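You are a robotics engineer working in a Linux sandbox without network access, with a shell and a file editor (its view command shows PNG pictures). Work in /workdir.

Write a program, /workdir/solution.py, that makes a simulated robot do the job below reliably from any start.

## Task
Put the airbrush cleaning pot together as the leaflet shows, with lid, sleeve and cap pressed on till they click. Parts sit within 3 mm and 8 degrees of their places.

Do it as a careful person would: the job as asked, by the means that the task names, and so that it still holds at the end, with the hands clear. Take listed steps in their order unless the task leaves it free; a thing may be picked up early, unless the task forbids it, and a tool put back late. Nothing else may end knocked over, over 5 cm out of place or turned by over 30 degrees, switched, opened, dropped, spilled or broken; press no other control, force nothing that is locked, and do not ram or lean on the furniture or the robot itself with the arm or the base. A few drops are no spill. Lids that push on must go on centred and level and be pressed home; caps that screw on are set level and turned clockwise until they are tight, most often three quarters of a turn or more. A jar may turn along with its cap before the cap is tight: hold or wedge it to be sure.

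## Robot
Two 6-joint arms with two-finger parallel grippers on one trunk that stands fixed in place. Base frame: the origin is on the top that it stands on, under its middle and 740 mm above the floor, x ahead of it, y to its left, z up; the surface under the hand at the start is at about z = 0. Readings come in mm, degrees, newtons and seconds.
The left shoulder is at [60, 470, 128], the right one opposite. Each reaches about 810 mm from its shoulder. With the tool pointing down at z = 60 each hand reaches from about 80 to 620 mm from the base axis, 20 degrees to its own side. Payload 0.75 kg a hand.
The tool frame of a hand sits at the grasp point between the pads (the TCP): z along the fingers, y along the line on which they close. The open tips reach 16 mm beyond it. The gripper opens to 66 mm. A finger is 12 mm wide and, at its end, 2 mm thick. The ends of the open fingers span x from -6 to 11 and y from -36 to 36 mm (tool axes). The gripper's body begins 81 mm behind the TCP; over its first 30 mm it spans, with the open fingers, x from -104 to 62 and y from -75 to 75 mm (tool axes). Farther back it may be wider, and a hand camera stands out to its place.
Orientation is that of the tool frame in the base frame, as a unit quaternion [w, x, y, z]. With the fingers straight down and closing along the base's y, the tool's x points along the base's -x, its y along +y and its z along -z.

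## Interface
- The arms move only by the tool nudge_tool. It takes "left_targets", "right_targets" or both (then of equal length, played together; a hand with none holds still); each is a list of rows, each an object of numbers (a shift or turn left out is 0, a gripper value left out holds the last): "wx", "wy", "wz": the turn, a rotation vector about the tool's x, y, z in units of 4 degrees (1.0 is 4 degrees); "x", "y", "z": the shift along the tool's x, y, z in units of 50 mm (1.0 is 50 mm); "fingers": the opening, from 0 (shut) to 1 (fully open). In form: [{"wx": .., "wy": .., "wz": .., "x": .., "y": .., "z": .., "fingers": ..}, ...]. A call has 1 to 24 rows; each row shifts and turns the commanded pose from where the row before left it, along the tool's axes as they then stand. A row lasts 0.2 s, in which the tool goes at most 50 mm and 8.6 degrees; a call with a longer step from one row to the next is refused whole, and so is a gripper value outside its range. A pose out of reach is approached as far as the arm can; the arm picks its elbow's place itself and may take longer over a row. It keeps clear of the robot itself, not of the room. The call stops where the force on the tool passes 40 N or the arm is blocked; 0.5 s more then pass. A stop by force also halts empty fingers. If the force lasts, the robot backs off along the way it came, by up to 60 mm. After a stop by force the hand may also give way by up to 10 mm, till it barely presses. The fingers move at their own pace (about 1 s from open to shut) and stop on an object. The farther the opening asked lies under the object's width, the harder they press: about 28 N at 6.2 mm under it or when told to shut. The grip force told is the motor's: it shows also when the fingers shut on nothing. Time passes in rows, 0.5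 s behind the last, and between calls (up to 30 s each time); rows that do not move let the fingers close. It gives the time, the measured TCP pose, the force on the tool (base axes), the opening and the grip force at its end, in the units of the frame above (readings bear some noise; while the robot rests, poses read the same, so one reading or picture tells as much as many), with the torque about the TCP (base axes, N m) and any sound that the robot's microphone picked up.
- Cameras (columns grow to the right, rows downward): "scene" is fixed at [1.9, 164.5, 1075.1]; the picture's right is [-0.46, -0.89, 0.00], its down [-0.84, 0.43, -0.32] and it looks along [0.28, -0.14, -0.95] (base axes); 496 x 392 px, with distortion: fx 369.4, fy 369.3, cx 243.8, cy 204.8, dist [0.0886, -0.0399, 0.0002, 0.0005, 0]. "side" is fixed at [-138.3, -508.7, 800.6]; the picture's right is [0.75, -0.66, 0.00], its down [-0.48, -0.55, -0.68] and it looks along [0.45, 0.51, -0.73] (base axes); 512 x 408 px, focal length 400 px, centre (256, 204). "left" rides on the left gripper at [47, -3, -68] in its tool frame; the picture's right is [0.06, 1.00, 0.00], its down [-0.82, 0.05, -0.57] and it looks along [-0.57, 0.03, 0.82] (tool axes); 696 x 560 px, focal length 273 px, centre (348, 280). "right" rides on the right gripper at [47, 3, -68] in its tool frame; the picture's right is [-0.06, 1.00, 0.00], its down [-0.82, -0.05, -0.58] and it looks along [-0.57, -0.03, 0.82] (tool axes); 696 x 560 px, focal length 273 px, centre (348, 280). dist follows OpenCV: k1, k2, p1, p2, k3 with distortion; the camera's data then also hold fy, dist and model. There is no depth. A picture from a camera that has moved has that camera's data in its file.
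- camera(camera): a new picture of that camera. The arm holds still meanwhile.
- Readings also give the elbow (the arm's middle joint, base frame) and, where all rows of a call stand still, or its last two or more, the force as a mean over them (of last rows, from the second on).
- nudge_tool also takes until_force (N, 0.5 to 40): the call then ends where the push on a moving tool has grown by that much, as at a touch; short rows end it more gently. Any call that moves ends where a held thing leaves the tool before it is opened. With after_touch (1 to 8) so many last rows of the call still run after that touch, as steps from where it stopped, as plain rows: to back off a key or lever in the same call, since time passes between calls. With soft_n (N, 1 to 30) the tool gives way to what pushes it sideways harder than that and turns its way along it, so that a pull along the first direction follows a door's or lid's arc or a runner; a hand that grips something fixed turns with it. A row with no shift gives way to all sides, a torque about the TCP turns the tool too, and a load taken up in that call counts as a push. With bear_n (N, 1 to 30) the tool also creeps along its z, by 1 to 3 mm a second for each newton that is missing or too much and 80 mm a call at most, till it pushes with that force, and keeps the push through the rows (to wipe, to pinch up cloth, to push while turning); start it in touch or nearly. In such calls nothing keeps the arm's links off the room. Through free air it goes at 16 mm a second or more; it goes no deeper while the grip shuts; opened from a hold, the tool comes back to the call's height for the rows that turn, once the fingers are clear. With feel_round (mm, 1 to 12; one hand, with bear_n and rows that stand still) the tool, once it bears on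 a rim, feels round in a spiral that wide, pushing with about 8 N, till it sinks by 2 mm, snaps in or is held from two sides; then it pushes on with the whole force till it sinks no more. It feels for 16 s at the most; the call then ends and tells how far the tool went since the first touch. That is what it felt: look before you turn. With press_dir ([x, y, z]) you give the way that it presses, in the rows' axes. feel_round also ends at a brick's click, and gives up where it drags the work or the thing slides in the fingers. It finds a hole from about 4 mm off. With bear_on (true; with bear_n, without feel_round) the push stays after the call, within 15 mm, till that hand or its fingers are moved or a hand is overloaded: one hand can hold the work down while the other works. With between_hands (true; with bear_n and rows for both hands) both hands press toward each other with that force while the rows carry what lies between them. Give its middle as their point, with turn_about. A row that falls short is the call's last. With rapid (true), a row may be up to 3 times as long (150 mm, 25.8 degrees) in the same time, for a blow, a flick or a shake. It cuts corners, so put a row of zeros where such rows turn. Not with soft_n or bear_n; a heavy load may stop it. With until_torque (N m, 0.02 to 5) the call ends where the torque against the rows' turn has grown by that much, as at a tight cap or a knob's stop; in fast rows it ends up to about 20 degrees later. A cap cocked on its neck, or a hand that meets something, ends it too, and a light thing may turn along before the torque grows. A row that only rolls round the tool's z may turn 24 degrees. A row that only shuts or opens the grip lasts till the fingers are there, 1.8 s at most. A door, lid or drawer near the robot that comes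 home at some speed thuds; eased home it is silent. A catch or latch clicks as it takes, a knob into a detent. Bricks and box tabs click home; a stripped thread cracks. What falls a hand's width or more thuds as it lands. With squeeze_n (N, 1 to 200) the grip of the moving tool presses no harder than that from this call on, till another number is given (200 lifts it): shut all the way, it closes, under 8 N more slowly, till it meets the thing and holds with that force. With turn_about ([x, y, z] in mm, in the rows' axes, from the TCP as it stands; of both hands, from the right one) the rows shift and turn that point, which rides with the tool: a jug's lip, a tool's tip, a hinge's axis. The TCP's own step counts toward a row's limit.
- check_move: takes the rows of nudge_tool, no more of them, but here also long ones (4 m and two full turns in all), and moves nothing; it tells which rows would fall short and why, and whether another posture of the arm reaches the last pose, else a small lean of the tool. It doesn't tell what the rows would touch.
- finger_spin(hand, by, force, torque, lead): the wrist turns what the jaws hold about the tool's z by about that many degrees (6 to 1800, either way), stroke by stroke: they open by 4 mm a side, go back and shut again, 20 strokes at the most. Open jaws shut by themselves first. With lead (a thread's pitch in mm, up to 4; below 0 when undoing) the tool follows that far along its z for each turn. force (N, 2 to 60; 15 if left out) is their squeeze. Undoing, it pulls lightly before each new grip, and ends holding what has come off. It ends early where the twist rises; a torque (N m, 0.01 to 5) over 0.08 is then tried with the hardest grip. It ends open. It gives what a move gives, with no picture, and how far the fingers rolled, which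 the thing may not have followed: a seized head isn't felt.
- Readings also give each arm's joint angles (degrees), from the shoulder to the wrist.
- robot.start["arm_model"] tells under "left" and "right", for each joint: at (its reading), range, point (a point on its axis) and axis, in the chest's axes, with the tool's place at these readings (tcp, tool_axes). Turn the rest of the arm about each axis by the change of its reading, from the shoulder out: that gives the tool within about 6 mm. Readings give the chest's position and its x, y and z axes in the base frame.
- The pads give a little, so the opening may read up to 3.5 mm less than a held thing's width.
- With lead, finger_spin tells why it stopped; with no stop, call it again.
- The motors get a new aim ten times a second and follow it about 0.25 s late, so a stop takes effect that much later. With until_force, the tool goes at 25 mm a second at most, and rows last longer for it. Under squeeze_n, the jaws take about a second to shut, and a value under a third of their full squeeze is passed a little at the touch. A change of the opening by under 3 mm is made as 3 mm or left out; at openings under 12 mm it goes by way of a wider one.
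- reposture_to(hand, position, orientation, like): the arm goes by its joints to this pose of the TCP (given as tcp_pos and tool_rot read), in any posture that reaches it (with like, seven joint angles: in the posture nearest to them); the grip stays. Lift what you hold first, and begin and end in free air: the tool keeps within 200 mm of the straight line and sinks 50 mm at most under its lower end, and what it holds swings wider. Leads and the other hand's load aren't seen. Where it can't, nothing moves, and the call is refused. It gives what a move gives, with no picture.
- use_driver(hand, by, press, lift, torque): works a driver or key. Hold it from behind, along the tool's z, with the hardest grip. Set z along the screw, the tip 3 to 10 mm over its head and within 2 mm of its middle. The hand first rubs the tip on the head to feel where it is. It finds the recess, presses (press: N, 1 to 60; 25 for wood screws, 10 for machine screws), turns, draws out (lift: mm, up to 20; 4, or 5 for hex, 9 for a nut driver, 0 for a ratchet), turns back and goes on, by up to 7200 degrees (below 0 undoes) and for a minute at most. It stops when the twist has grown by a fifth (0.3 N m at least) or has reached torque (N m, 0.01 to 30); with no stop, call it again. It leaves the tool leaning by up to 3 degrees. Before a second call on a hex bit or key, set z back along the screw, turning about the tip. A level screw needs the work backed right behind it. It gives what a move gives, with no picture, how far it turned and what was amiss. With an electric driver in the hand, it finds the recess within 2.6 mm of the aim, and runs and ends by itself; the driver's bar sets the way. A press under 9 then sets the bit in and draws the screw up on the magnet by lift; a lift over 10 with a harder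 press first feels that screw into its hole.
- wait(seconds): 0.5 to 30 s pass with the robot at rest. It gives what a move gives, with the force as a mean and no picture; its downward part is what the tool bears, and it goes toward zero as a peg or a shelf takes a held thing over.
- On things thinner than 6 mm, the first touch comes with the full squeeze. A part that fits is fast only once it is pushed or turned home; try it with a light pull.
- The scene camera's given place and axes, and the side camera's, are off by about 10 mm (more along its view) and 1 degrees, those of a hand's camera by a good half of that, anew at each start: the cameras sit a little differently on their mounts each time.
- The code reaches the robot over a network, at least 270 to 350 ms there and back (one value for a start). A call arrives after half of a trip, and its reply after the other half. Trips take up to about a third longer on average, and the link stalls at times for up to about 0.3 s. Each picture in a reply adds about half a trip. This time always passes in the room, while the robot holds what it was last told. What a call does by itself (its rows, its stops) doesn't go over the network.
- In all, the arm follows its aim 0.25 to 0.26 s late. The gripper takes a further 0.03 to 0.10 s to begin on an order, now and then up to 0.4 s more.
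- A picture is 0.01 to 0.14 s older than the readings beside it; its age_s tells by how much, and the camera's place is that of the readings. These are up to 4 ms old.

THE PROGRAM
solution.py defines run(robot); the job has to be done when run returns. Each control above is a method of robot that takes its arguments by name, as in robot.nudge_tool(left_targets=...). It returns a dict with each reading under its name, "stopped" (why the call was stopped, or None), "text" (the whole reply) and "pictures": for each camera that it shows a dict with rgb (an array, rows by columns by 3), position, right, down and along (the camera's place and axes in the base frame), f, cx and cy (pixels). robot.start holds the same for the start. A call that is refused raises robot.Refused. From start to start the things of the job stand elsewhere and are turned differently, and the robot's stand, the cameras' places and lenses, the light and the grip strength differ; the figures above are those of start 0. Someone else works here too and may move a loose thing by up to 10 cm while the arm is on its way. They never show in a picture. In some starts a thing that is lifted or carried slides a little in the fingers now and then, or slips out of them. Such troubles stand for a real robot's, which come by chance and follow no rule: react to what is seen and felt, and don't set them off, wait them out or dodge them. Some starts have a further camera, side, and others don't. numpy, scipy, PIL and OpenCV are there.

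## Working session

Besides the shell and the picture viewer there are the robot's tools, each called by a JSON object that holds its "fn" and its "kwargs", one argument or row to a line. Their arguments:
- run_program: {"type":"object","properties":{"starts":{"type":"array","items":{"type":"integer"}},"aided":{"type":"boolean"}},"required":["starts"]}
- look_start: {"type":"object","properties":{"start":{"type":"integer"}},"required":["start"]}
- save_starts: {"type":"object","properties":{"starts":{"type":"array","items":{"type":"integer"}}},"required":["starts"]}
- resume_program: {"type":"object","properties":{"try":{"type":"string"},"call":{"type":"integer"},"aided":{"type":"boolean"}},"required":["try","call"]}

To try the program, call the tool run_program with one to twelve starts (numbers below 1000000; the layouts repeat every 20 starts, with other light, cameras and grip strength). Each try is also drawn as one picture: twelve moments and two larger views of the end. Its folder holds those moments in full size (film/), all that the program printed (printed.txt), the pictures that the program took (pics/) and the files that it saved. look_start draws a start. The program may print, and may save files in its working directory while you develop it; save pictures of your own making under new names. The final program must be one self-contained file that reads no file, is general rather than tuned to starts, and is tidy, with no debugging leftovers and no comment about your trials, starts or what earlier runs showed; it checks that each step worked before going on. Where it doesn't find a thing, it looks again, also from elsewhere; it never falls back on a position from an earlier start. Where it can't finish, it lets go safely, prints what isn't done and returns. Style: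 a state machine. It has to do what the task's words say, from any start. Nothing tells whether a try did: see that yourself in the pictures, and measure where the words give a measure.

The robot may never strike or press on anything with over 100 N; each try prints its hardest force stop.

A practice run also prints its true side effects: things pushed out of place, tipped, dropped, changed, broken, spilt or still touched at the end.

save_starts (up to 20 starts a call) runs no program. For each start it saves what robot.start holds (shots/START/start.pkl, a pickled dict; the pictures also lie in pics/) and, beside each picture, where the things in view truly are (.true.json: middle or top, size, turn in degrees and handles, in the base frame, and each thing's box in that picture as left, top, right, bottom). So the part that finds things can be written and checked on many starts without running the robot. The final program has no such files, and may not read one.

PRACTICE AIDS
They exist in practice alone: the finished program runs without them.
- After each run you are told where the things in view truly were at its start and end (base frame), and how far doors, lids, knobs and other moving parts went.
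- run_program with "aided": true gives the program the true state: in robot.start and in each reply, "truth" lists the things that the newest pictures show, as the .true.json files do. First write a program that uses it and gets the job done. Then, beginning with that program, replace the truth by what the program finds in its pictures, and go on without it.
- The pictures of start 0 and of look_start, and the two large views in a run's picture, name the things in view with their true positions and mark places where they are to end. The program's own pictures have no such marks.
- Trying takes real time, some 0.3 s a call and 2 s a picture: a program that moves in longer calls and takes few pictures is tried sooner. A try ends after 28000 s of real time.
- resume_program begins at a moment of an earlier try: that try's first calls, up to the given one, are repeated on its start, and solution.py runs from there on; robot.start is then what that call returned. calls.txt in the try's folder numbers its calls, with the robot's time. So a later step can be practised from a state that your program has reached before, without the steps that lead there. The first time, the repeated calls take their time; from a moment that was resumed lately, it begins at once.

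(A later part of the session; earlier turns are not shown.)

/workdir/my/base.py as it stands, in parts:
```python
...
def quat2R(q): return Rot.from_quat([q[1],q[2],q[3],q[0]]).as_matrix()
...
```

View /workdir/my/a.png

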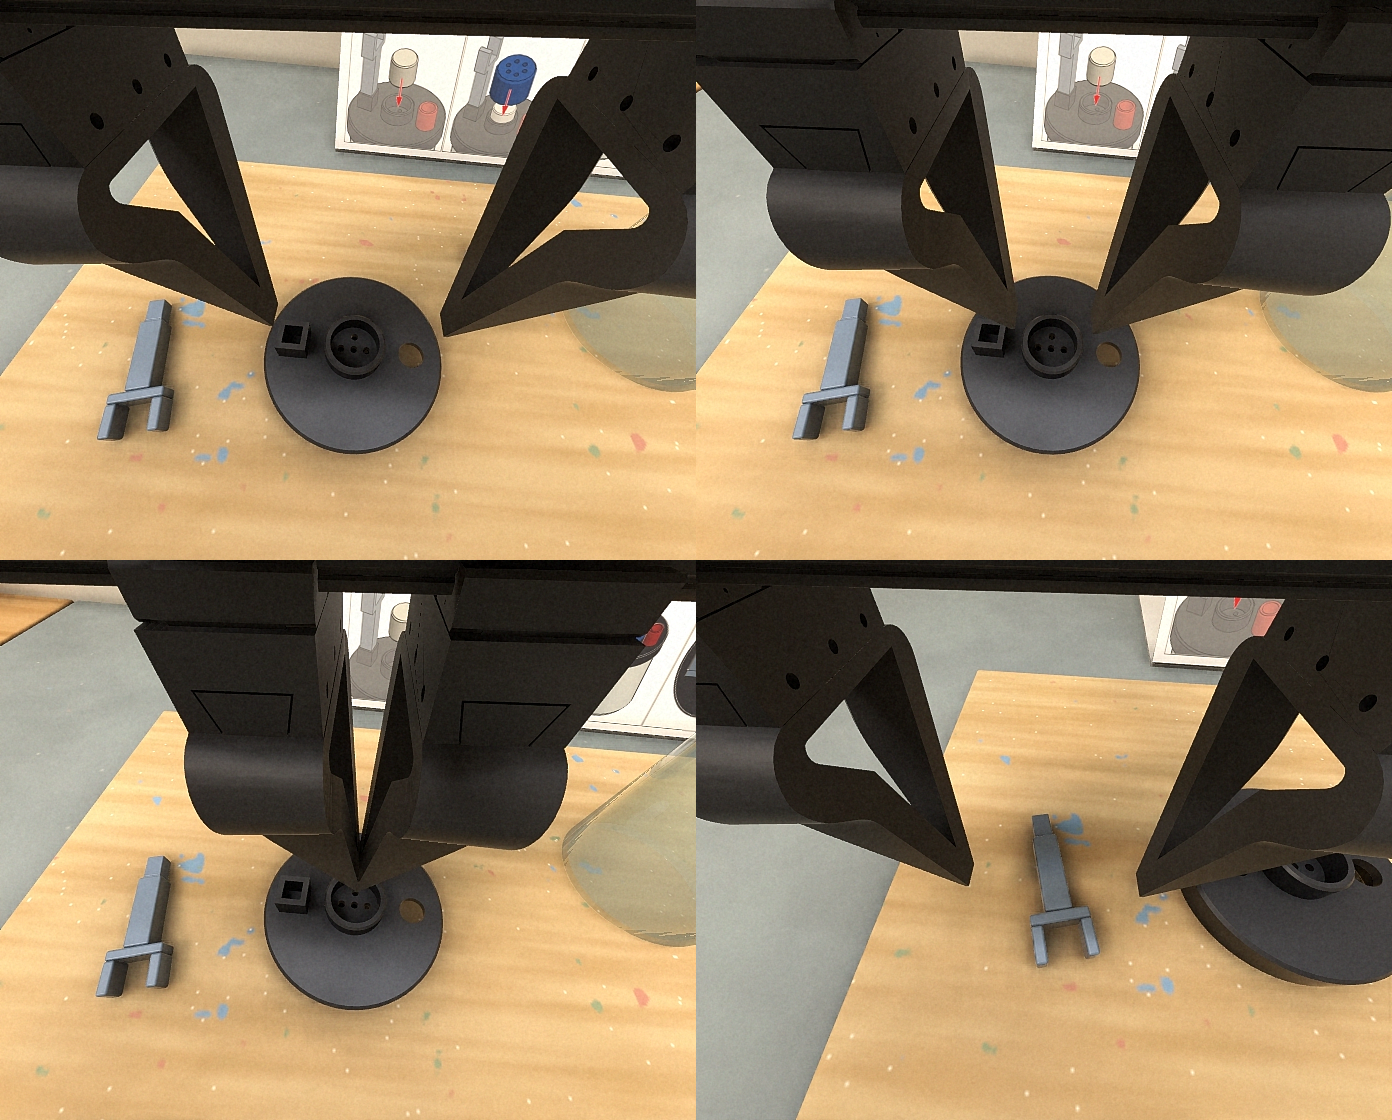

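View /workdir/runs/003_start10/film.png

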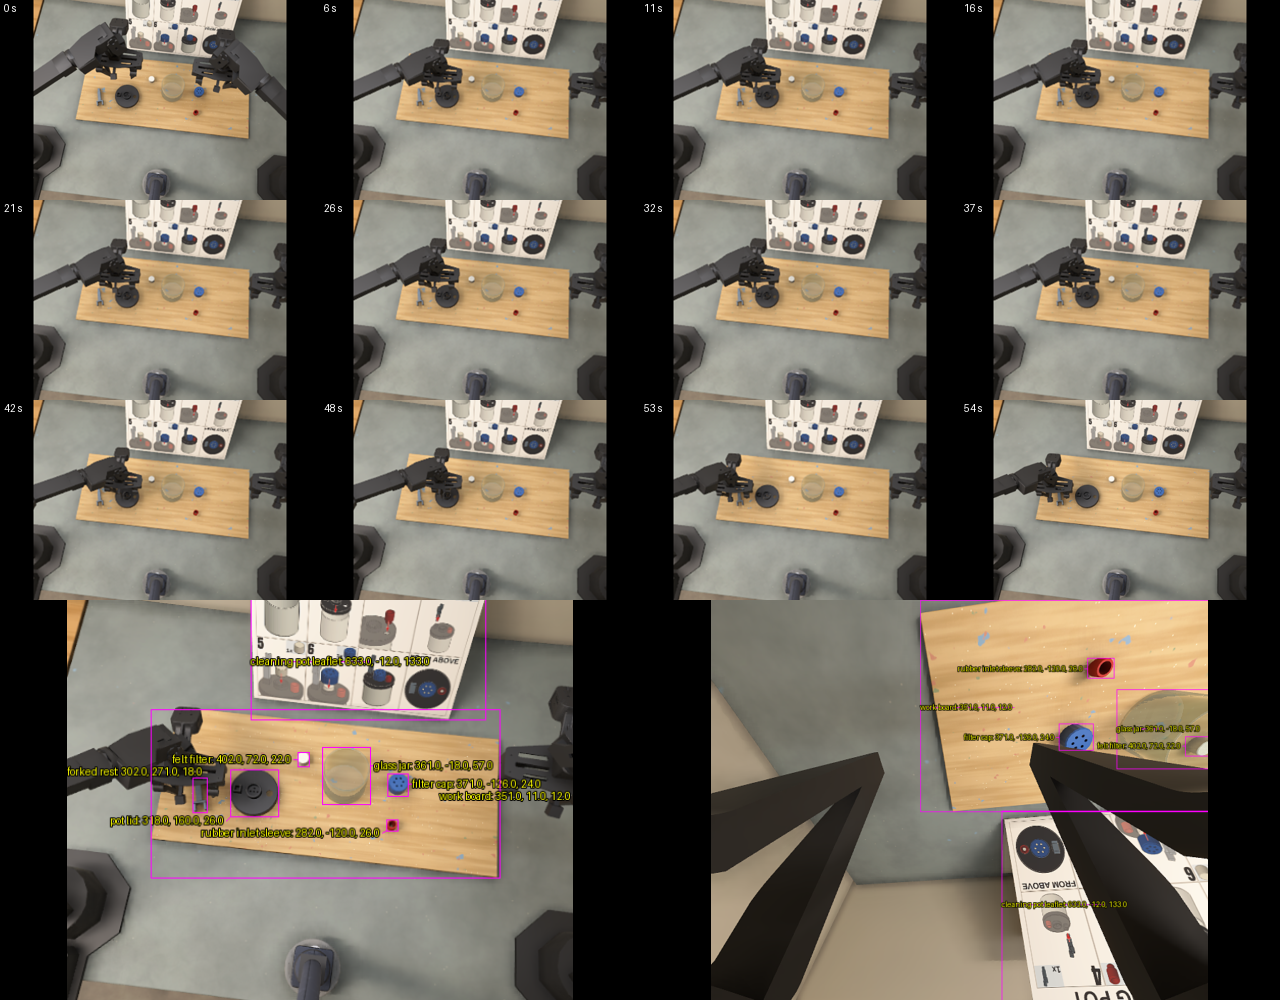

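```bash
cd /workdir; cat > my/c.py <<'E'
import pickle,cv2,numpy as np,sys
sys.path.insert(0,'my')
from base import *
ims=[]
for i in range(20):
    s=pickle.load(open(f'shots/{i}/start.pkl','rb'))
    for h in ('left','right'):
        p=s['pictures'][h]; R=quat2R(s[h+'_tool_rot']); t=np.array(s[h+'_tcp_pos'])
        print(i,h,p['rgb'].shape,p['f'],p['cx'],p['cy'],p.get('fy'),p.get('dist'),p.get('model'),R.T@(p['position']-t),R.T@p['along'],R.T@p['right'])
        ims.append(cv2.resize(p['rgb'][::-1,::-1],(232,187),interpolation=cv2.INTER_AREA))
    print('    ',s['pictures']['scene'].get('dist'),s['pictures']['scene'].get('model'),s['pictures']['side'].get('dist'))
cv2.imwrite('my/a.png',np.vstack([np.hstack(ims[k:k+8]) for k in range(0,40,8)])[:,:,::-1])
E
python3 my/c.py
```

```text
0 left (560, 696, 3) 273.0 348.0 280.0 None None None [ 48.    -2.85 -68.72] [-0.57  0.03  0.82] [0.06 1.   0.  ]
0 right (560, 696, 3) 273.0 348.0 280.0 None None None [ 46.41   2.05 -68.54] [-0.57 -0.03  0.82] [-0.06  1.   -0.  ]
     [ 0.09 -0.04  0.    0.    0.  ] radial None
1 left (560, 696, 3) 273.0 348.0 280.0 None None None [ 47.15  -1.81 -68.65] [-0.57  0.04  0.82] [ 0.06  1.   -0.  ]
1 right (560, 696, 3) 273.0 348.0 280.0 None None None [ 47.34   2.55 -68.15] [-0.57 -0.03  0.82] [-0.06  1.   -0.  ]
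     [ 0.09 -0.04  0.    0.    0.  ] radial None
2 left (560, 696, 3) 273.0 348.0 280.0 None None None [ 47.41  -2.17 -68.85] [-0.58  0.03  0.82] [ 0.06  1.   -0.  ]
2 right (560, 696, 3) 273.0 348.0 280.0 None None None [ 47.4    2.45 -68.24] [-0.58 -0.04  0.82] [-0.06  1.    0.  ]
     [ 0.09 -0.04  0.    0.    0.  ] radial None
3 left (560, 696, 3) 273.0 348.0 280.0 None None None [ 47.45  -3.91 -68.37] [-0.57  0.03  0.82] [ 0.06  1.   -0.  ]
3 right (560, 696, 3) 273.0 348.0 280.0 None None None [ 46.44   2.55 -68.15] [-0.58 -0.04  0.82] [-0.06  1.    0.  ]
     [ 0.09 -0.04  0.    0.    0.  ] radial None
4 left (560, 696, 3) 273.0 348.0 280.0 None None None [ 46.67  -3.78 -68.56] [-0.57  0.03  0.82] [ 0.06  1.   -0.  ]
4 right (560, 696, 3) 273.0 348.0 280.0 None None None [ 46.31   3.25 -68.15] [-0.57 -0.04  0.82] [-0.06  1.    0.  ]
     [ 0.09 -0.04  0.    0.    0.  ] radial None
5 left (560, 696, 3) 273.0 348.0 280.0 None None None [ 47.04  -3.96 -68.53] [-0.58  0.03  0.82] [0.06 1.   0.  ]
5 right (560, 696, 3) 273.0 348.0 280.0 None None None [ 46.4    2.68 -68.04] [-0.58 -0.03  0.82] [-0.06  1.   -0.  ]
     [ 0.09 -0.04  0.    0.    0.  ] radial None
6 left (560, 696, 3) 273.0 348.0 280.0 None None None [ 47.11  -4.17 -68.77] [-0.58  0.03  0.82] [0.06 1.   0.  ]
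6 right (560, 696, 3) 273.0 348.0 280.0 None None None [ 46.34   2.82 -68.44] [-0.57 -0.03  0.82] [-0.06  1.    0.  ]
     [ 0.09 -0.04  0.    0.    0.  ] radial None
7 left (560, 696, 3) 273.0 348.0 280.0 None None None [ 46.46  -1.48 -68.73] [-0.57  0.03  0.82] [0.06 1.   0.  ]
7 right (560, 696, 3) 273.0 348.0 280.0 None None None [ 47.91   3.09 -68.33] [-0.57 -0.03  0.82] [-0.06  1.   -0.  ]
     [ 0.09 -0.04  0.    0.    0.  ] radial None
8 left (560, 696, 3) 273.0 348.0 280.0 None None None [ 46.04  -2.51 -68.94] [-0.57  0.03  0.82] [0.06 1.   0.  ]
8 right (560, 696, 3) 273.0 348.0 280.0 None None None [ 47.77   3.09 -68.23] [-0.58 -0.03  0.82] [-0.06  1.    0.  ]
     [ 0.09 -0.04  0.    0.    0.  ] radial None
9 left (560, 696, 3) 273.0 348.0 280.0 None None None [ 46.61  -4.   -68.96] [-0.57  0.04  0.82] [ 0.06  1.   -0.  ]
9 right (560, 696, 3) 273.0 348.0 280.0 None None None [ 46.27   3.07 -68.36] [-0.57 -0.03  0.82] [-0.06  1.   -0.  ]
     [ 0.09 -0.04  0.    0.    0.  ] radial None
10 left (560, 696, 3) 273.0 348.0 280.0 None None None [ 45.23  -3.51 -67.38] [-0.57  0.03  0.82] [0.06 1.   0.  ]
10 right (560, 696, 3) 273.0 348.0 280.0 None None None [ 46.55   3.42 -68.17] [-0.57 -0.04  0.82] [-0.06  1.    0.  ]
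     [ 0.09 -0.04  0.    0.    0.  ] radial None
11 left (560, 696, 3) 273.0 348.0 280.0 None None None [ 46.75  -1.73 -68.76] [-0.57  0.03  0.82] [0.06 1.   0.  ]
11 right (560, 696, 3) 273.0 348.0 280.0 None None None [ 47.8    3.02 -68.13] [-0.58 -0.03  0.82] [-0.06  1.   -0.  ]
     [ 0.09 -0.04  0.    0.    0.  ] radial None
12 left (560, 696, 3) 273.0 348.0 280.0 None None None [ 46.01  -3.1  -68.86] [-0.57  0.04  0.82] [ 0.06  1.   -0.  ]
12 right (560, 696, 3) 273.0 348.0 280.0 None None None [ 46.97   3.18 -68.13] [-0.57 -0.03  0.82] [-0.06  1.   -0.  ]
     [ 0.09 -0.04  0.    0.    0.  ] radial None
13 left (560, 696, 3) 273.0 348.0 280.0 None None None [ 46.95  -1.87 -68.53] [-0.58  0.03  0.82] [0.06 1.   0.  ]
13 right (560, 696, 3) 273.0 348.0 280.0 None None None [ 47.72   2.59 -68.43] [-0.58 -0.03  0.82] [-0.06  1.   -0.  ]
     [ 0.09 -0.04  0.    0.    0.  ] radial None
14 left (560, 696, 3) 273.0 348.0 280.0 None None None [ 46.21  -3.28 -68.47] [-0.57  0.03  0.82] [ 0.06  1.   -0.  ]
14 right (560, 696, 3) 273.0 348.0 280.0 None None None [ 46.54   3.48 -68.05] [-0.57 -0.04  0.82] [-0.06  1.    0.  ]
     [ 0.09 -0.04  0.    0.    0.  ] radial None
15 left (560, 696, 3) 273.0 348.0 280.0 None None None [ 46.21  -1.91 -68.65] [-0.57  0.03  0.82] [ 0.06  1.   -0.  ]
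15 right (560, 696, 3) 273.0 348.0 280.0 None None None [ 47.64   3.22 -68.13] [-0.57 -0.04  0.82] [-0.06  1.    0.  ]
     [ 0.09 -0.04  0.    0.    0.  ] radial None
16 left (560, 696, 3) 273.0 348.0 280.0 None None None [ 47.1   -4.17 -68.54] [-0.58  0.04  0.82] [ 0.06  1.   -0.  ]
16 right (560, 696, 3) 273.0 348.0 280.0 None None None [ 46.21   3.39 -68.25] [-0.58 -0.03  0.82] [-0.06  1.   -0.  ]
     [ 0.09 -0.04  0.    0.    0.  ] radial None
17 left (560, 696, 3) 273.0 348.0 280.0 None None None [ 46.85  -1.83 -68.86] [-0.58  0.03  0.82] [0.06 1.   0.  ]
17 right (560, 696, 3) 273.0 348.0 280.0 None None None [ 47.64   2.98 -68.14] [-0.57 -0.03  0.82] [-0.06  1.    0.  ]
     [ 0.09 -0.04  0.    0.    0.  ] radial None
18 left (560, 696, 3) 273.0 348.0 280.0 None None None [ 46.51  -2.17 -68.75] [-0.57  0.03  0.82] [0.06 1.   0.  ]
18 right (560, 696, 3) 273.0 348.0 280.0 None None None [ 47.7    2.99 -68.03] [-0.57 -0.04  0.82] [-0.06  1.    0.  ]
     [ 0.09 -0.04  0.    0.    0.  ] radial None
19 left (560, 696, 3) 273.0 348.0 280.0 None None None [ 46.17  -3.04 -68.75] [-0.57  0.04  0.82] [ 0.06  1.   -0.  ]
19 right (560, 696, 3) 273.0 348.0 280.0 None None None [ 47.47   3.58 -68.53] [-0.57 -0.03  0.82] [-0.06  1.   -0.  ]
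     [ 0.09 -0.04  0.    0.    0.  ] radial None
```

View /workdir/my/a.png

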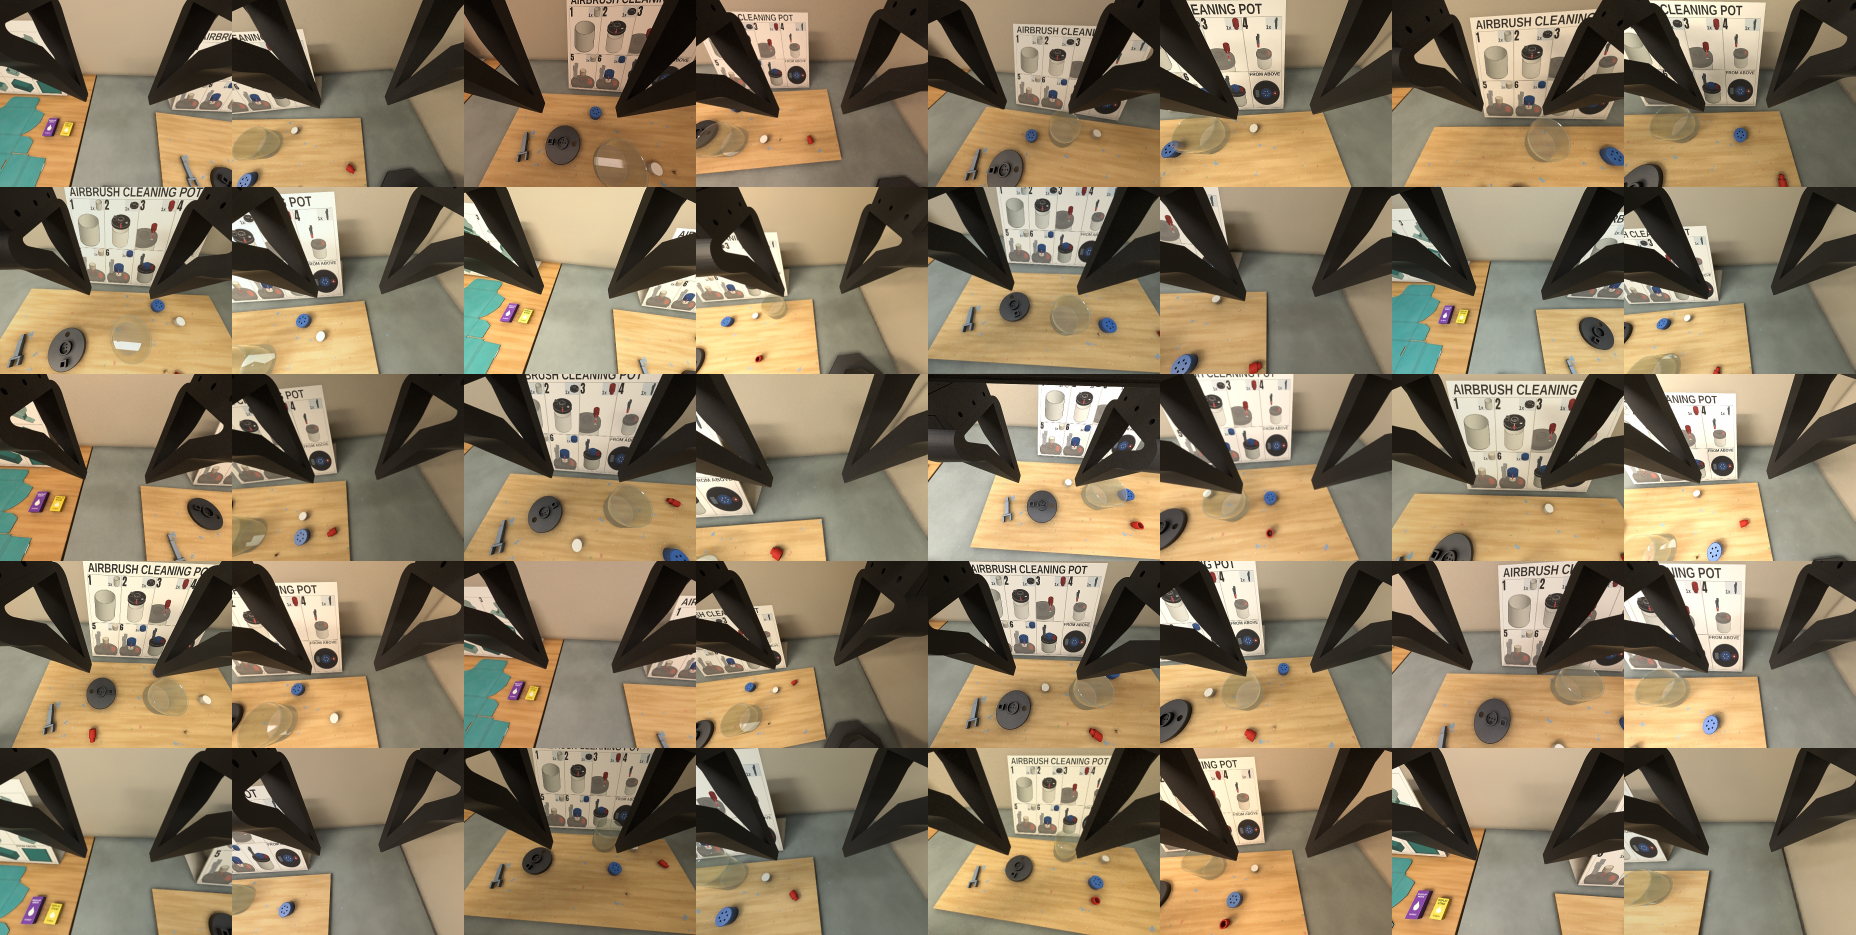

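```bash
cd /workdir; df -h . | tail -1; cat > my/base.py <<'E'
import numpy as np, pickle, os, time
from scipy.spatial.transform import Rotation as Rot
np.set_printoptions(precision=2, suppress=True, linewidth=160)
def quat2R(q): return Rot.from_quat([q[1],q[2],q[3],q[0]]).as_matrix()
def R2quat(R):
    q=Rot.from_matrix(R).as_quat(); return [float(q[3]),float(q[0]),float(q[1]),float(q[2])]
def rv(v): return Rot.from_rotvec(np.radians(v)).as_matrix()
def lg(R): return np.degrees(Rot.from_matrix(R).as_rotvec())
DOWN=np.diag([-1.,1,-1])
def ori(yaw=0,pitch=0,roll=0):
    "pitch>0: fingers point forward, camera low"
    return rv([0,0,yaw])@DOWN@rv([0,-pitch,0])@rv([roll,0,0])
J=[0,1,3,4,5,6]
class Kin:
    def __init__(s,start,h):
        m=start['arm_model'][h]; c=np.array([0,0,128.])
        s.at=np.array(m['at'])[J]; s.pt=np.array(m['point'])[J]+c; s.ax=np.array(m['axis'])[J]; s.ax/=np.linalg.norm(s.ax,axis=1)[:,None]
        s.tcp=np.array(m['tcp'])+c; s.R=Rot.from_matrix(np.array(m['tool_axes']).T).as_matrix()
    def fk(s,q,jac=False):
        R=np.eye(3);t=np.zeros(3);A=[];P=[]
        for j in range(6):
            A.append(R@s.ax[j]);P.append(R@s.pt[j]+t)
            Q=rv(s.ax[j]*(q[j]-s.at[j])); t=t+R@(s.pt[j]-Q@s.pt[j]); R=R@Q
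        p=R@s.tcp+t
        if jac:
            A=np.array(A);P=np.array(P)
            return p,R@s.R,np.vstack([np.radians(np.cross(A,p-P)).T,A.T]),A,P
        return p,R@s.R
    def ik(s,p,R,q):
        q=np.array(q,float)
        for i in range(40):
            a,B,Jc,_,_=s.fk(q,True); e=np.r_[p-a,lg(R@B.T)]
            if abs(e).max()<1e-4: break
            d=np.linalg.lstsq(Jc,e,rcond=None)[0]; q+=d*min(1,15/abs(d).max())
        return q
class Bot:
    def __init__(s,robot):
        s.r=robot; s.last=robot.start; s.log=[]; s.calls=[]
        s.cmd={h:s.pose(h) for h in ('left','right')}
        s.kin={h:Kin(robot.start,h) for h in s.cmd} if 'arm_model' in robot.start else None
        s.start={k:v for k,v in robot.start.items()}
    def pose(s,h): return np.array(s.last[h+'_tcp_pos']),quat2R(s.last[h+'_tool_rot'])
    def q(s,h): return np.array(s.last[h+'_joint angles'])[J]
    def rows(s,p0,R0,p1,R1,step=30,turn=6):
        w=lg(R0.T@R1); n=int(max(1,np.ceil(np.linalg.norm(p1-p0)/step),np.ceil(np.linalg.norm(w)/turn)))
        out=[];R=R0
        for i in range(n):
            d=R.T@(p1-p0)/n/50; ww=w/n/4
            out.append(dict(x=d[0],y=d[1],z=d[2],wx=ww[0],wy=ww[1],wz=ww[2])); R=R@rv(w/n)
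        return [{k:float(v) for k,v in r.items()} for r in out]
    def nudge(s,h,rows,**kw):
        for i in range(0,len(rows),24):
            s.last=s.r.nudge_tool(**{h+'_targets':rows[i:i+24]},**kw)
            if s.last['stopped']: print('STOP',s.last['stopped']); break
        return s.last
    def go(s,h,p,R,step=30,turn=6,still=0,quiet=False,**kw):
        p=np.array(p,float)
        p0,R0=s.cmd[h]
        s.nudge(h,s.rows(p0,R0,p,R,step,turn)+[dict(x=0)]*still,**kw); s.cmd[h]=(p,R)
        s.calls.append((h,p,R,{k:v for k,v in s.last.items() if k!='pictures'}))
        q,Q=s.pose(h)
        if not quiet: print('go',h,p,'err',q-p,lg(Q@R.T),'F',s.last[h+'_wrist_force'],'t',s.last['time'])
    def grip(s,h,mm,**kw):
        s.nudge(h,[dict(fingers=mm/66)],**kw); print('grip',mm,s.last[h+'_grip_width'],s.last[h+'_grip_force'])
    def shot(s,c,tag=''):
        r=s.r.camera(camera=c); p=r['pictures'][c]
        s.log.append(dict(tag=tag,cam=c,pic=p,read={k:v for k,v in s.last.items() if k!='pictures'},truth=r.get('truth'),cmd=s.cmd.get(c))); return p
    def save(s): pickle.dump(dict(start=s.start,shots=s.log,calls=s.calls),open('log.pkl','wb'))
E
cat > my/e2.py <<'E'
def run(robot):
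    b=Bot(robot)
    T={t['name']:t for t in robot.start['truth']}
    rng=np.random.default_rng(1)
    bc=np.array(T['work board']['centre'])
    b.go('right',[280,-400,280],ori())
    for h,sg in (('left',1),('right',-1)):
        sh=np.array([60,470*sg])
        for g in (50,35,20,10,66):
            b.grip(h,g); b.shot(h,'g%d'%g)
        for i in range(26):
            while True:
                p=np.array([bc[0]+rng.uniform(-90,60),sg*rng.uniform(-40,250),rng.uniform(150,230)])
                az=np.degrees(np.arctan2(*(p[:2]-sh)[::-1]))
                R=ori(az+rng.uniform(-45,45),rng.uniform(-25,35),rng.uniform(-10,10))
                w=p-200*R[:,2]
                if np.linalg.norm(w-np.r_[sh,128])<575: break
            b.go(h,p,R,still=2); b.shot(h,'rnd')
        b.go(h,[300,250*sg,230],ori()); b.go(h,[280,400*sg,280],ori())
    b.save()
E
cat my/base.py my/e2.py > solution.py
```

```text
/dev/vda        252G  1.5G   80G   2% /
```

{"fn": "run_program", "kwargs": {
  "starts": [10,4,15],
  "aided": true
}}

```text
start 10: the program ran to its end; ended at 198 s after 129 calls; force stops 0; side effects: none; picture: runs/004_start10/film.png
truly, at the start (base frame, mm): glass jar middle [361.0, -18.0, 57.0], turned 101.0 degrees; forked rest middle [302.0, 271.0, 18.0], turned -164.0 degrees; felt filter middle [402.0, 72.0, 22.0], turned -23.0 degrees; pot lid middle [318.0, 160.0, 26.0], turned -89.0 degrees; rubber inlet sleeve middle [282.0, -120.0, 26.0], turned -89.0 degrees; filter cap middle [371.0, -126.0, 24.0], turned 159.0 degrees; work board middle [351.0, 11.0, 12.0], turned -89.0 degrees; cleaning pot leaflet middle [633.0, -12.0, 133.0], turned -90.0 degrees
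truly, at the end (base frame, mm): glass jar middle [361.0, -18.0, 57.0], turned 101.0 degrees; forked rest middle [302.0, 271.0, 18.0], turned -164.0 degrees; felt filter middle [402.0, 72.0, 22.0], turned -23.0 degrees; pot lid middle [318.0, 160.0, 26.0], turned -89.0 degrees; rubber inlet sleeve middle [282.0, -120.0, 26.0], turned -89.0 degrees; filter cap middle [371.0, -126.0, 24.0], turned 159.0 degrees; display stand box middle [422.0, 674.0, 8.0], turned -92.0 degrees
191.    203.73] err [ 1.58  0.9  -4.63] [-0.09  0.72 -0.01] F [9.8, 5.6, 1.5] t 124.0
go right [278.72 -64.48 157.49] err [-0.72 -2.32  2.71] [ 0.14 -0.09 -0.27] F [-7.6, -15.9, -5.9] t 127.2
go right [ 325.42 -158.71  162.51] err [ 1.78  1.91 -8.61] [-0.56  0.47  0.43] F [12.2, 13.2, 0.0] t 130.0
go right [293.47 -80.25 187.06] err [ 0.33 -2.15  0.14] [-0.31  0.28 -0.24] F [-3.7, -6.6, -3.7] t 133.7
go right [280.83 -72.15 177.14] err [ 0.87  0.25 -8.44] [-1.46  0.67 -0.26] F [9.6, 16.4, 3.7] t 135.8
go right [ 400.02 -140.47  159.34] err [-1.22  1.37 -9.74] [-0.67  1.18  0.24] F [9.2, 9.6, 1.0] t 140.5
go right [ 355.76 -138.75  152.57] err [ 0.54 -0.65 -6.57] [-0.62  0.78 -0.55] F [10.3, 9.2, 0.3] t 144.7
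go right [ 361.55 -160.93  163.1 ] err [-1.25 -0.87  3.1 ] [ 0.2  -0.23  0.31] F [-13.4, -11.6, -6.2] t 149.2
go right [ 357.86 -234.6   177.95] err [ 0.24  2.3  -6.75] [-0.75  1.14 -0.31] F [12.9, 11.1, 2.5] t 152.8
go right [ 302.57 -119.59  194.59] err [ 2.23  1.69 -8.49] [-0.78  0.72 -0.2 ] F [7.8, 11.4, 2.9] t 155.5
go right [354.05 -32.51 181.94] err [-2.85 -2.39  0.86] [-0.45  0.    0.  ] F [-9.4, -13.1, -5.3] t 158.8
go right [270.79  24.87 166.91] err [  0.51   0.13 -11.61] [-1.35  0.18 -0.01] F [5.5, 14.3, 1.0] t 162.7
go right [ 301.77 -127.14  214.44] err [-2.07 -1.56  3.26] [ 0.22 -0.21 -0.09] F [-8.5, -12.9, -7.8] t 165.9
go right [290.51 -30.61 189.52] err [-0.21 -4.89  2.28] [-0.65 -0.07 -0.55] F [-6.5, -15.5, -5.4] t 168.8
go right [ 292.97 -185.79  172.23] err [-0.17  1.89 -4.33] [-0.7   0.66  0.03] F [8.1, 8.8, 2.1] t 171.7
go right [ 287.16 -100.71  180.1 ] err [-0.56 -2.19  2.  ] [-0.09 -0.19  0.08] F [-8.2, -10.3, -4.6] t 174.2
go right [385.96  25.01 216.21] err [-2.96 -6.01  0.89] [-0.66  0.44  0.07] F [-11.2, -13.4, -5.8] t 177.1
go right [285.09 -88.16 185.15] err [-0.59 -0.04 -6.95] [-0.82  0.51  0.03] F [7.6, 14.1, 2.8] t 180.0
go right [ 364.69 -201.58  178.6 ] err [-2.29 -0.82 -4.1 ] [-0.39  0.84  0.16] F [8.8, 8.3, 2.0] t 182.7
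go right [290.61 -98.38 180.87] err [ 0.89 -3.42  2.53] [ 0.25 -0.5  -0.03] F [-8.8, -13.4, -5.3] t 185.8
go right [ 332.49 -145.45  180.72] err [-1.79  2.95 -8.22] [-0.97  0.93 -0.23] F [10.5, 13.1, 4.2] t 188.5
go right [383.08 -95.34 171.86] err [-1.18 -2.36  5.14] [ 0.47 -0.12  0.16] F [-1.1, -4.0, 1.7] t 192.8
go right [ 300. -250.  230.] err [ 0.5  2.4 -2.3] [0.   0.   0.34] F [8.0, 8.6, 4.0] t 195.8
go right [ 280. -400.  280.] err [ 2.6 -0.7 -0.2] [0.57 0.11 0.11] F [7.9, 3.4, 4.6] t 197.8

start 4: the program ran to its end; ended at 207 s after 129 calls; force stops 0; side effects: none; picture: runs/004_start4/film.png
truly, at the start (base frame, mm): glass jar middle [250.0, -8.0, 57.0], turned -129.0 degrees; forked rest middle [200.0, 289.0, 18.0], turned -164.0 degrees; felt filter middle [303.0, -166.0, 22.0], turned 126.0 degrees; pot lid middle [214.0, 155.0, 26.0], turned 15.0 degrees; rubber inlet sleeve middle [175.0, -136.0, 21.0], turned 155.0 degrees; filter cap middle [348.0, -108.0, 24.0], turned 179.0 degrees; work board middle [251.0, 29.0, 12.0], turned -89.0 degrees; cleaning pot leaflet middle [529.0, -22.0, 133.0], turned -90.0 degrees
truly, at the end (base frame, mm): glass jar middle [250.0, -8.0, 57.0], turned -129.0 degrees; forked rest middle [200.0, 289.0, 18.0], turned -164.0 degrees; felt filter middle [303.0, -166.0, 22.0], turned 126.0 degrees; pot lid middle [214.0, 155.0, 26.0], turned 15.0 degrees; rubber inlet sleeve middle [175.0, -136.0, 21.0], turned 155.0 degrees; filter cap middle [348.0, -108.0, 24.0], turned 179.0 degrees; display stand box middle [322.0, 674.0, 8.0], turned -92.0 degrees
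24.53 194.96] err [ 1.46 -4.87 -1.46] [-0.62  0.05 -0.01] F [-0.9, -11.0, -3.4] t 128.4
go right [ 290.19 -172.38  198.15] err [ 1.61  0.18 -5.75] [-0.96  0.08  0.33] F [6.8, 8.6, 3.8] t 131.6
go right [ 172.28 -239.23  193.2 ] err [ 2.12  0.63 -2.3 ] [ 0.   -0.36 -0.14] F [5.1, 7.9, 3.5] t 135.3
go right [ 184.15 -107.99  161.52] err [ 0.95 -2.11 -0.82] [ 0.02 -0.76  0.12] F [-3.8, -12.2, -4.3] t 138.1
go right [167.9  -10.7  165.34] err [ 1.5  -2.3  -0.84] [-0.58 -0.48  0.08] F [-1.3, -14.2, -4.3] t 140.6
go right [ 304.12 -191.    203.73] err [ 2.78  0.8  -3.53] [-0.31  0.25  0.28] F [8.3, 7.6, 1.4] t 143.9
go right [178.72 -64.48 157.49] err [ 0.38 -1.02 -0.89] [-0.14 -0.49  0.14] F [-4.5, -13.1, -4.1] t 147.0
go right [204.25  11.66 209.28] err [-1.25 -2.16 -1.78] [-0.96 -0.45  0.25] F [-7.3, -15.9, -6.0] t 149.6
go right [ 225.42 -158.71  162.51] err [ 0.78  2.61 -7.91] [-0.77  0.15  0.57] F [6.9, 12.6, -0.4] t 153.2
go right [193.47 -80.25 187.06] err [ 1.43 -1.75  0.54] [-0.52 -0.46 -0.19] F [-3.7, -10.8, -2.9] t 157.0
go right [284.93  22.06 157.44] err [-3.13 -2.46 -1.24] [-0.67 -0.04  0.19] F [-7.9, -13.2, -3.3] t 159.8
go right [180.83 -72.15 177.14] err [  0.47   0.25 -11.34] [-0.94 -0.08 -0.12] F [5.6, 11.9, 0.7] t 162.5
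go right [ 300.02 -140.47  159.34] err [ 0.08  0.57 -7.14] [-0.85  0.6   0.23] F [7.3, 9.4, -0.6] t 167.2
go right [ 255.76 -138.75  152.57] err [ 2.04 -0.35 -6.57] [-1.15  0.24  0.03] F [6.5, 9.0, 2.0] t 171.4
go right [ 261.55 -160.93  163.1 ] err [-1.15 -0.57 -0.4 ] [-0.08 -0.46  0.36] F [-9.2, -10.6, -2.8] t 175.9
go right [ 257.86 -234.6   177.95] err [ 0.94  1.7  -4.15] [-0.81  0.43  0.  ] F [7.7, 9.9, 2.6] t 179.7
go right [ 202.57 -119.59  194.59] err [ 0.03 -3.51 -8.99] [-1.7   0.62 -0.06] F [-0.5, -4.0, -5.2] t 182.4
go right [306.   -92.84 217.  ] err [-1.2  -1.36  1.5 ] [-0.33 -0.22  0.45] F [-4.6, -6.4, -3.3] t 185.9
go right [254.05 -32.51 181.94] err [ 2.75 -0.59 -7.74] [-1.4   0.18 -0.19] F [6.1, 9.2, 2.5] t 190.9
go right [170.79  24.87 166.91] err [ 3.21 -0.17 -5.01] [-0.88 -0.5  -0.13] F [1.6, 8.8, 3.3] t 194.8
go right [ 201.77 -127.14  214.44] err [ 0.03 -1.06 -2.34] [-0.24 -0.43  0.22] F [-4.0, -9.3, -5.2] t 198.2
go right [190.51 -30.61 189.52] err [ 2.09 -3.79 -0.72] [-0.49 -0.34 -0.24] F [-1.2, -11.3, -2.7] t 201.1
go right [ 300. -250.  230.] err [ 2.4  3.7 -3. ] [-0.46  0.11  0.8 ] F [8.0, 7.5, 2.1] t 205.0
go right [ 280. -400.  280.] err [ 3.2  1.1 -1.8] [0.11 0.34 0.34] F [6.3, 2.2, 2.0] t 207.1

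start 15: the program ran to its end; ended at 202 s after 129 calls; force stops 0; side effects: none; picture: runs/004_start15/film.png
truly, at the start (base frame, mm): glass jar middle [395.0, -96.0, 57.0], turned -102.0 degrees; forked rest middle [252.0, 236.0, 18.0], turned -166.0 degrees; felt filter middle [260.0, -39.0, 22.0], turned -89.0 degrees; pot lid middle [310.0, 118.0, 26.0], turned 77.0 degrees; rubber inlet sleeve middle [224.0, -29.0, 21.0], turned -69.0 degrees; filter cap middle [312.0, -224.0, 24.0], turned 164.0 degrees; work board middle [298.0, -25.0, 12.0], turned -90.0 degrees; cleaning pot leaflet middle [570.0, -104.0, 133.0], turned -92.0 degrees
truly, at the end (base frame, mm): glass jar middle [395.0, -96.0, 57.0], turned -102.0 degrees; forked rest middle [252.0, 236.0, 18.0], turned -166.0 degrees; felt filter middle [260.0, -39.0, 22.0], turned -89.0 degrees; pot lid middle [310.0, 118.0, 26.0], turned 77.0 degrees; rubber inlet sleeve middle [224.0, -29.0, 21.0], turned -69.0 degrees; filter cap middle [312.0, -224.0, 24.0], turned 164.0 degrees
43 -2.4 ] [-0.46 -0.13 -0.33] F [5.8, 6.8, 1.8] t 125.0
go right [ 231.15 -107.99  161.52] err [ 1.25 -2.81 -0.92] [-0.48 -0.89 -0.23] F [-6.3, -13.5, -5.5] t 127.7
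go right [214.9  -10.7  165.34] err [ 2.1  -3.2  -0.94] [-0.48 -0.58 -0.23] F [-3.6, -15.0, -4.5] t 130.3
go right [ 351.12 -191.    203.73] err [ 2.38 -0.8  -6.23] [-0.71  0.48  0.05] F [10.7, 7.6, 1.7] t 133.6
go right [225.72 -64.48 157.49] err [ 0.28 -2.62  0.31] [-0.15 -0.62  0.09] F [-6.5, -16.9, -5.4] t 136.7
go right [251.25  11.66 209.28] err [-1.35 -2.96 -0.68] [-0.98 -0.61  0.06] F [-8.6, -16.9, -6.3] t 139.2
go right [ 272.42 -158.71  162.51] err [  2.68   2.51 -10.51] [-1.03  0.31  0.15] F [9.3, 13.9, -0.3] t 142.7
go right [240.47 -80.25 187.06] err [ 0.13 -3.35 -1.36] [-0.81 -0.11 -0.63] F [-4.8, -11.8, -4.5] t 146.5
go right [331.93  22.06 157.44] err [-0.63 -1.26 -0.04] [-0.89 -0.37 -0.24] F [-11.8, -15.9, -5.0] t 149.2
go right [227.83 -72.15 177.14] err [  4.27   1.45 -12.44] [-1.71  0.02 -0.13] F [7.7, 14.7, 1.4] t 151.9
go right [ 347.02 -140.47  159.34] err [ -0.72   0.77 -10.34] [-1.25  0.95  0.34] F [11.3, 12.1, 2.0] t 156.7
go right [ 302.76 -138.75  152.57] err [ 2.54 -0.35 -6.77] [-1.43  0.53 -0.6 ] F [8.0, 10.2, 1.9] t 160.8
go right [ 308.55 -160.93  163.1 ] err [-1.75 -1.27  1.2 ] [-0.15 -0.42  0.53] F [-11.0, -11.5, -4.6] t 165.3
go right [ 304.86 -234.6   177.95] err [ 0.54  1.   -6.75] [-1.22  0.46 -0.27] F [10.1, 11.9, 2.8] t 169.0
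go right [ 249.57 -119.59  194.59] err [  0.73  -0.91 -12.29] [-2.21  0.86  0.07] F [2.3, 1.8, -5.2] t 171.8
go right [353.   -92.84 217.  ] err [-2.8  -1.06  1.5 ] [-0.39 -0.39  0.32] F [-5.2, -6.7, -1.5] t 175.3
go right [301.05 -32.51 181.94] err [  3.65  -1.29 -13.54] [-1.8   0.25 -0.35] F [8.8, 13.9, 3.3] t 180.2
go right [217.79  24.87 166.91] err [  2.71  -0.07 -13.31] [-1.76 -0.44  0.01] F [4.1, 13.1, 0.6] t 184.2
go right [ 248.77 -127.14  214.44] err [-1.17 -1.36  0.26] [-0.34 -0.75 -0.05] F [-7.6, -12.4, -5.6] t 187.5
go right [237.51 -30.61 189.52] err [ 0.69 -3.69 -0.52] [-0.91 -0.65 -0.31] F [-5.1, -14.8, -4.1] t 190.4
go right [ 239.97 -185.79  172.23] err [ 3.23  3.19 -4.93] [-1.11 -0.09  0.15] F [7.0, 10.1, 0.8] t 193.3
go right [ 234.16 -100.71  180.1 ] err [ 1.24 -2.79 -0.  ] [-0.52 -0.99  0.06] F [-5.9, -12.2, -4.7] t 196.0
go right [ 300. -250.  230.] err [-0.5  2.8 -5.1] [-0.8   0.34  0.69] F [5.7, 5.9, -1.0] t 199.9
go right [ 280. -400.  280.] err [ 2.2  2.2 -0.6] [ 0.    0.11 -0.11] F [7.4, 3.7, 4.7] t 201.9
```

```bash
cd /workdir; cat > my/a1.py <<'E'
import sys; sys.path.insert(0,'my')
from base import *
for st in (10,15):
  D=pickle.load(open(f'runs/004_start{st}/log.pkl','rb'))
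  for h in ('left','right'):
    K=Kin(D['start'],h); qp=K.at; E=[];S=[];Q=[];FK=[]
    for hh,p,R,r in D['calls']:
        if hh!=h: continue
        q=np.array(r[h+'_joint angles'])[J]; qc=K.ik(p,R,q)
        a,B=K.fk(q); FK.append(np.r_[a-r[h+'_tcp_pos'],lg(B@quat2R(r[h+'_tool_rot']).T)])
        # direction of the last bit of path
        if len(Q):
            w=lg(Rp.T@R); qb=K.ik(p+(pp-p)*.1,R@rv(-w*.1),qc)
            E.append(q-qc);S.append(qc-qb)
        Q.append(q); pp,Rp=p,R
    E=np.array(E);S=np.array(S)
    print(st,h,'fk',np.abs(FK).max(0))
    for j in range(6):
        print('  j',j,'pos dir',np.sort(E[S[:,j]>0.5,j]),'neg dir',np.sort(E[S[:,j]<-0.5,j]))
E
python3 my/a1.py
```

```text
10 left fk [0.57 0.59 0.62 0.12 0.13 0.11]
  j 0 pos dir [-0.36 -0.24 -0.18 -0.1  -0.08 -0.04 -0.02  0.  ] neg dir [-0.36 -0.31 -0.14 -0.08 -0.07 -0.02 -0.    0.15  0.16]
  j 1 pos dir [-1.02 -0.95 -0.81 -0.76 -0.74 -0.62 -0.6  -0.52 -0.48 -0.42 -0.4  -0.31 -0.27 -0.12] neg dir [-0.12  0.2   0.61  0.94  1.05  1.07  1.1   1.21  1.41]
  j 2 pos dir [-0.56 -0.37 -0.37 -0.36 -0.34 -0.19 -0.05  0.01  0.21] neg dir [-0.25 -0.17  0.1   0.18  0.22  0.28  0.31  0.4   0.44  0.47  0.52  0.82  0.86  0.91]
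  j 3 pos dir [-0.47 -0.43 -0.25 -0.19 -0.11 -0.    0.04] neg dir [-0.23 -0.13 -0.07  0.25  0.27  0.28  0.48  1.06]
  j 4 pos dir [-0.78 -0.76 -0.57 -0.56 -0.51 -0.47 -0.41 -0.39 -0.36 -0.29 -0.28 -0.27 -0.13 -0.11] neg dir [-0.3  -0.29 -0.08 -0.08 -0.01  0.15  0.3   0.35]
  j 5 pos dir [-0.91 -0.86 -0.63 -0.34 -0.27 -0.26 -0.25 -0.19 -0.17  0.05  0.06  0.11  0.17] neg dir [-0.31  0.03  0.14  0.16  0.16  0.19  0.21  0.3   0.35  0.47  0.48  0.53  0.59]
10 right fk [0.57 0.43 0.73 0.14 0.15 0.16]
  j 0 pos dir [-0.28 -0.27 -0.24 -0.23 -0.13 -0.08 -0.08 -0.07 -0.02  0.02  0.08  0.12] neg dir [-0.96 -0.15 -0.    0.07  0.08  0.12  0.13  0.2   0.22  0.31]
  j 1 pos dir [-1.08 -0.96 -0.9  -0.85 -0.84 -0.76 -0.73 -0.65 -0.56 -0.55 -0.44 -0.43] neg dir [0.26 0.37 0.41 0.42 0.69 0.88 0.97 1.34 1.4 ]
  j 2 pos dir [-0.55 -0.47 -0.38 -0.24 -0.09 -0.07 -0.03  0.01  0.25  0.41] neg dir [0.04 0.29 0.46 0.47 0.47 0.48 0.61 0.71 0.8  0.87 0.89 1.28]
  j 3 pos dir [-0.4  -0.26 -0.25 -0.17 -0.07 -0.06 -0.03  0.04  0.25  0.29] neg dir [-0.5  -0.11  0.04  0.06  0.12  0.14  0.33  0.33]
  j 4 pos dir [-0.45 -0.4  -0.36 -0.26 -0.17 -0.17 -0.13 -0.12 -0.09 -0.05  0.14  0.16] neg dir [-0.07  0.06  0.12  0.14  0.21  0.29  0.32  0.43  0.45  0.47  0.5   0.61  0.62]
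  j 5 pos dir [-0.32 -0.21 -0.21 -0.19 -0.15 -0.13 -0.07 -0.01  0.02  0.12  0.24] neg dir [-0.81 -0.15 -0.12 -0.12  0.05  0.07  0.18  0.19  0.22  0.25  0.31  0.43  0.44  0.7 ]
15 left fk [0.39 0.55 0.53 0.13 0.1  0.12]
  j 0 pos dir [-0.34 -0.14 -0.06 -0.05  0.02  0.11  0.13  0.3 ] neg dir [-0.35  0.01  0.02  0.03  0.08  0.19  0.23  0.26  0.28  0.29  0.3 ]
  j 1 pos dir [-1.3  -1.29 -1.21 -1.15 -1.09 -1.07 -0.91 -0.88 -0.83 -0.77 -0.67 -0.67 -0.51 -0.45 -0.36 -0.34] neg dir [0.37 0.43 0.63 0.71 0.94 0.98 0.99 1.08 1.29]
  j 2 pos dir [-0.94 -0.65 -0.57 -0.55 -0.4  -0.35 -0.34 -0.06  0.17] neg dir [-0.23 -0.09 -0.06 -0.05  0.25  0.27  0.35  0.39  0.49  0.58  0.71  0.85  0.9   0.91  0.94]
  j 3 pos dir [-0.68 -0.58 -0.36 -0.23 -0.14 -0.04 -0.03  0.01] neg dir [-0.55 -0.28 -0.26 -0.08 -0.01  0.15  0.17  0.18  0.24  0.35]
  j 4 pos dir [-0.77 -0.34 -0.32 -0.26 -0.26 -0.23 -0.18 -0.14  0.02  0.07  0.1   0.13  0.13  0.2   0.33] neg dir [-0.26  0.04  0.25  0.33  0.36  0.54  1.  ]
  j 5 pos dir [-0.49 -0.44 -0.25 -0.21 -0.2  -0.2  -0.19 -0.17 -0.09 -0.05 -0.01  0.27  0.29] neg dir [-0.5  -0.23  0.11  0.12  0.23  0.24  0.33  0.34  0.37  0.43  0.45  0.79]
15 right fk [0.74 0.42 0.46 0.17 0.15 0.11]
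  j 0 pos dir [-0.13 -0.06 -0.05 -0.05 -0.03 -0.    0.03  0.06  0.13  0.17  0.18] neg dir [-0.08  0.14  0.18  0.18  0.28  0.28  0.3   0.35  0.43  0.46  0.6 ]
  j 1 pos dir [-0.65 -0.53 -0.5  -0.49 -0.39 -0.35 -0.31 -0.25 -0.21 -0.2   0.    0.02] neg dir [0.57 0.81 0.81 1.17 1.28 1.35 1.47 1.55 1.97]
  j 2 pos dir [-0.84 -0.69 -0.65 -0.48 -0.46 -0.4  -0.19 -0.17 -0.09 -0.09 -0.02] neg dir [-0.27 -0.01  0.38  0.42  0.44  0.49  0.52  0.56  0.56  0.58  0.66  0.68  0.85]
  j 3 pos dir [-1.   -1.   -0.92 -0.87 -0.81 -0.71 -0.5  -0.5  -0.35] neg dir [-1.01 -0.68 -0.66 -0.64 -0.61 -0.33 -0.33 -0.18 -0.08]
  j 4 pos dir [-0.39 -0.36 -0.29 -0.24 -0.19 -0.17 -0.07 -0.05 -0.01 -0.01  0.03  0.03] neg dir [0.1  0.14 0.21 0.33 0.38 0.39 0.4  0.46 0.56 0.7  0.75]
  j 5 pos dir [-0.21 -0.16 -0.15 -0.11  0.05  0.05  0.09  0.12  0.13  0.15  0.26  0.27  0.37] neg dir [-0.14  0.31  0.31  0.35  0.36  0.39  0.39  0.52  0.53  0.6   0.62  0.82  1.04]
```

```bash
cd /workdir; cat > my/a1.py <<'E'
import sys; sys.path.insert(0,'my')
from base import *
for st in (10,15,4):
  D=pickle.load(open(f'runs/004_start{st}/log.pkl','rb'))
  for h in ('left','right'):
    K=Kin(D['start'],h); first=True; rowsA=[];rowsb=[];meta=[]
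    for hh,p,R,r in D['calls']:
        if hh!=h: continue
        q=np.array(r[h+'_joint angles'])[J]; qc=K.ik(p,R,q)
        _,_,Jc,A,P=K.fk(qc,True); Ji=np.linalg.inv(Jc)
        if not first:
            w=lg(Rp.T@R); qb=K.ik(p+(pp-p)*.1,R@rv(-w*.1),qc)
            S=qc-qb
            G=np.zeros((6,6)); G[:3,:3]=np.eye(3); G[3:,3:]=np.eye(3); G[:3,3:]=np.radians(np.cross(np.eye(3),p-K.tcp)).T
            M=Ji@G
            tau=np.array([A[j]@np.cross(P[5]-P[j],[0,0,-1]) if j<3 else A[j]@np.cross(p-P[j],[0,0,-1]) for j in range(6)])/500
            for j in range(6):
                if abs(S[j])<0.3: continue
                a=np.zeros(6+6+6); a[:6]=M[j]; a[6+j]=np.sign(S[j]); a[12+j]=tau[j]
                rowsA.append(a); rowsb.append((q-qc)[j]); meta.append(j)
        first=False; pp,Rp=p,R
    A=np.array(rowsA);b=np.array(rowsb);meta=np.array(meta)
    x=np.linalg.lstsq(np.vstack([A,1e-2*np.eye(18)]),np.r_[b,np.zeros(18)],rcond=None)[0]; res=b-A@x
    print(st,h,'E',x[:6],'fric',x[6:12],'sag',x[12:],'rms',np.array([res[meta==j].std() for j in range(6)]))
E
python3 my/a1.py
```

```text
10 left E [-0.16  0.22 10.34 -1.48 -1.04  0.11] fric [-0.16 -0.94 -0.49 -0.07 -0.19 -0.29] sag [0.   1.36 1.12 2.86 0.38 0.15] rms [0.18 0.24 0.2  0.12 0.13 0.19]
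10 right E [-1.59 -1.83  9.43  0.97 -0.79 -0.  ] fric [-0.18 -0.91 -0.4  -0.16 -0.25 -0.2 ] sag [ 0.    1.44  0.61  0.91 -0.23 -0.21] rms [0.1  0.3  0.29 0.1  0.19 0.17]
15 left E [-0.72  0.12 12.99 -1.27 -0.92  0.05] fric [-0.2  -1.03 -0.56 -0.07 -0.2  -0.23] sag [-0.    1.22  1.11  1.77  0.46  0.31] rms [0.14 0.18 0.28 0.15 0.21 0.17]
15 right E [-0.95 -1.26  6.07  0.27 -0.88 -0.07] fric [-0.19 -0.96 -0.4  -0.19 -0.19 -0.24] sag [0.   1.53 0.24 0.37 1.09 0.13] rms [0.14 0.4  0.28 0.16 0.16 0.21]
4 left E [-1.59  1.8   7.6  -1.02 -0.42 -0.02] fric [-0.13 -0.7  -0.26 -0.15 -0.14 -0.21] sag [-0.    0.88  0.38  1.05  1.38  0.1 ] rms [0.15 0.33 0.35 0.12 0.28 0.21]
4 right E [-0.21 -1.3   4.13  0.31 -0.6   0.14] fric [-0.2  -0.7  -0.23 -0.12 -0.33 -0.11] sag [ 0.    1.26  0.09  0.15  0.15 -0.19] rms [0.14 0.29 0.34 0.15 0.26 0.18]
```

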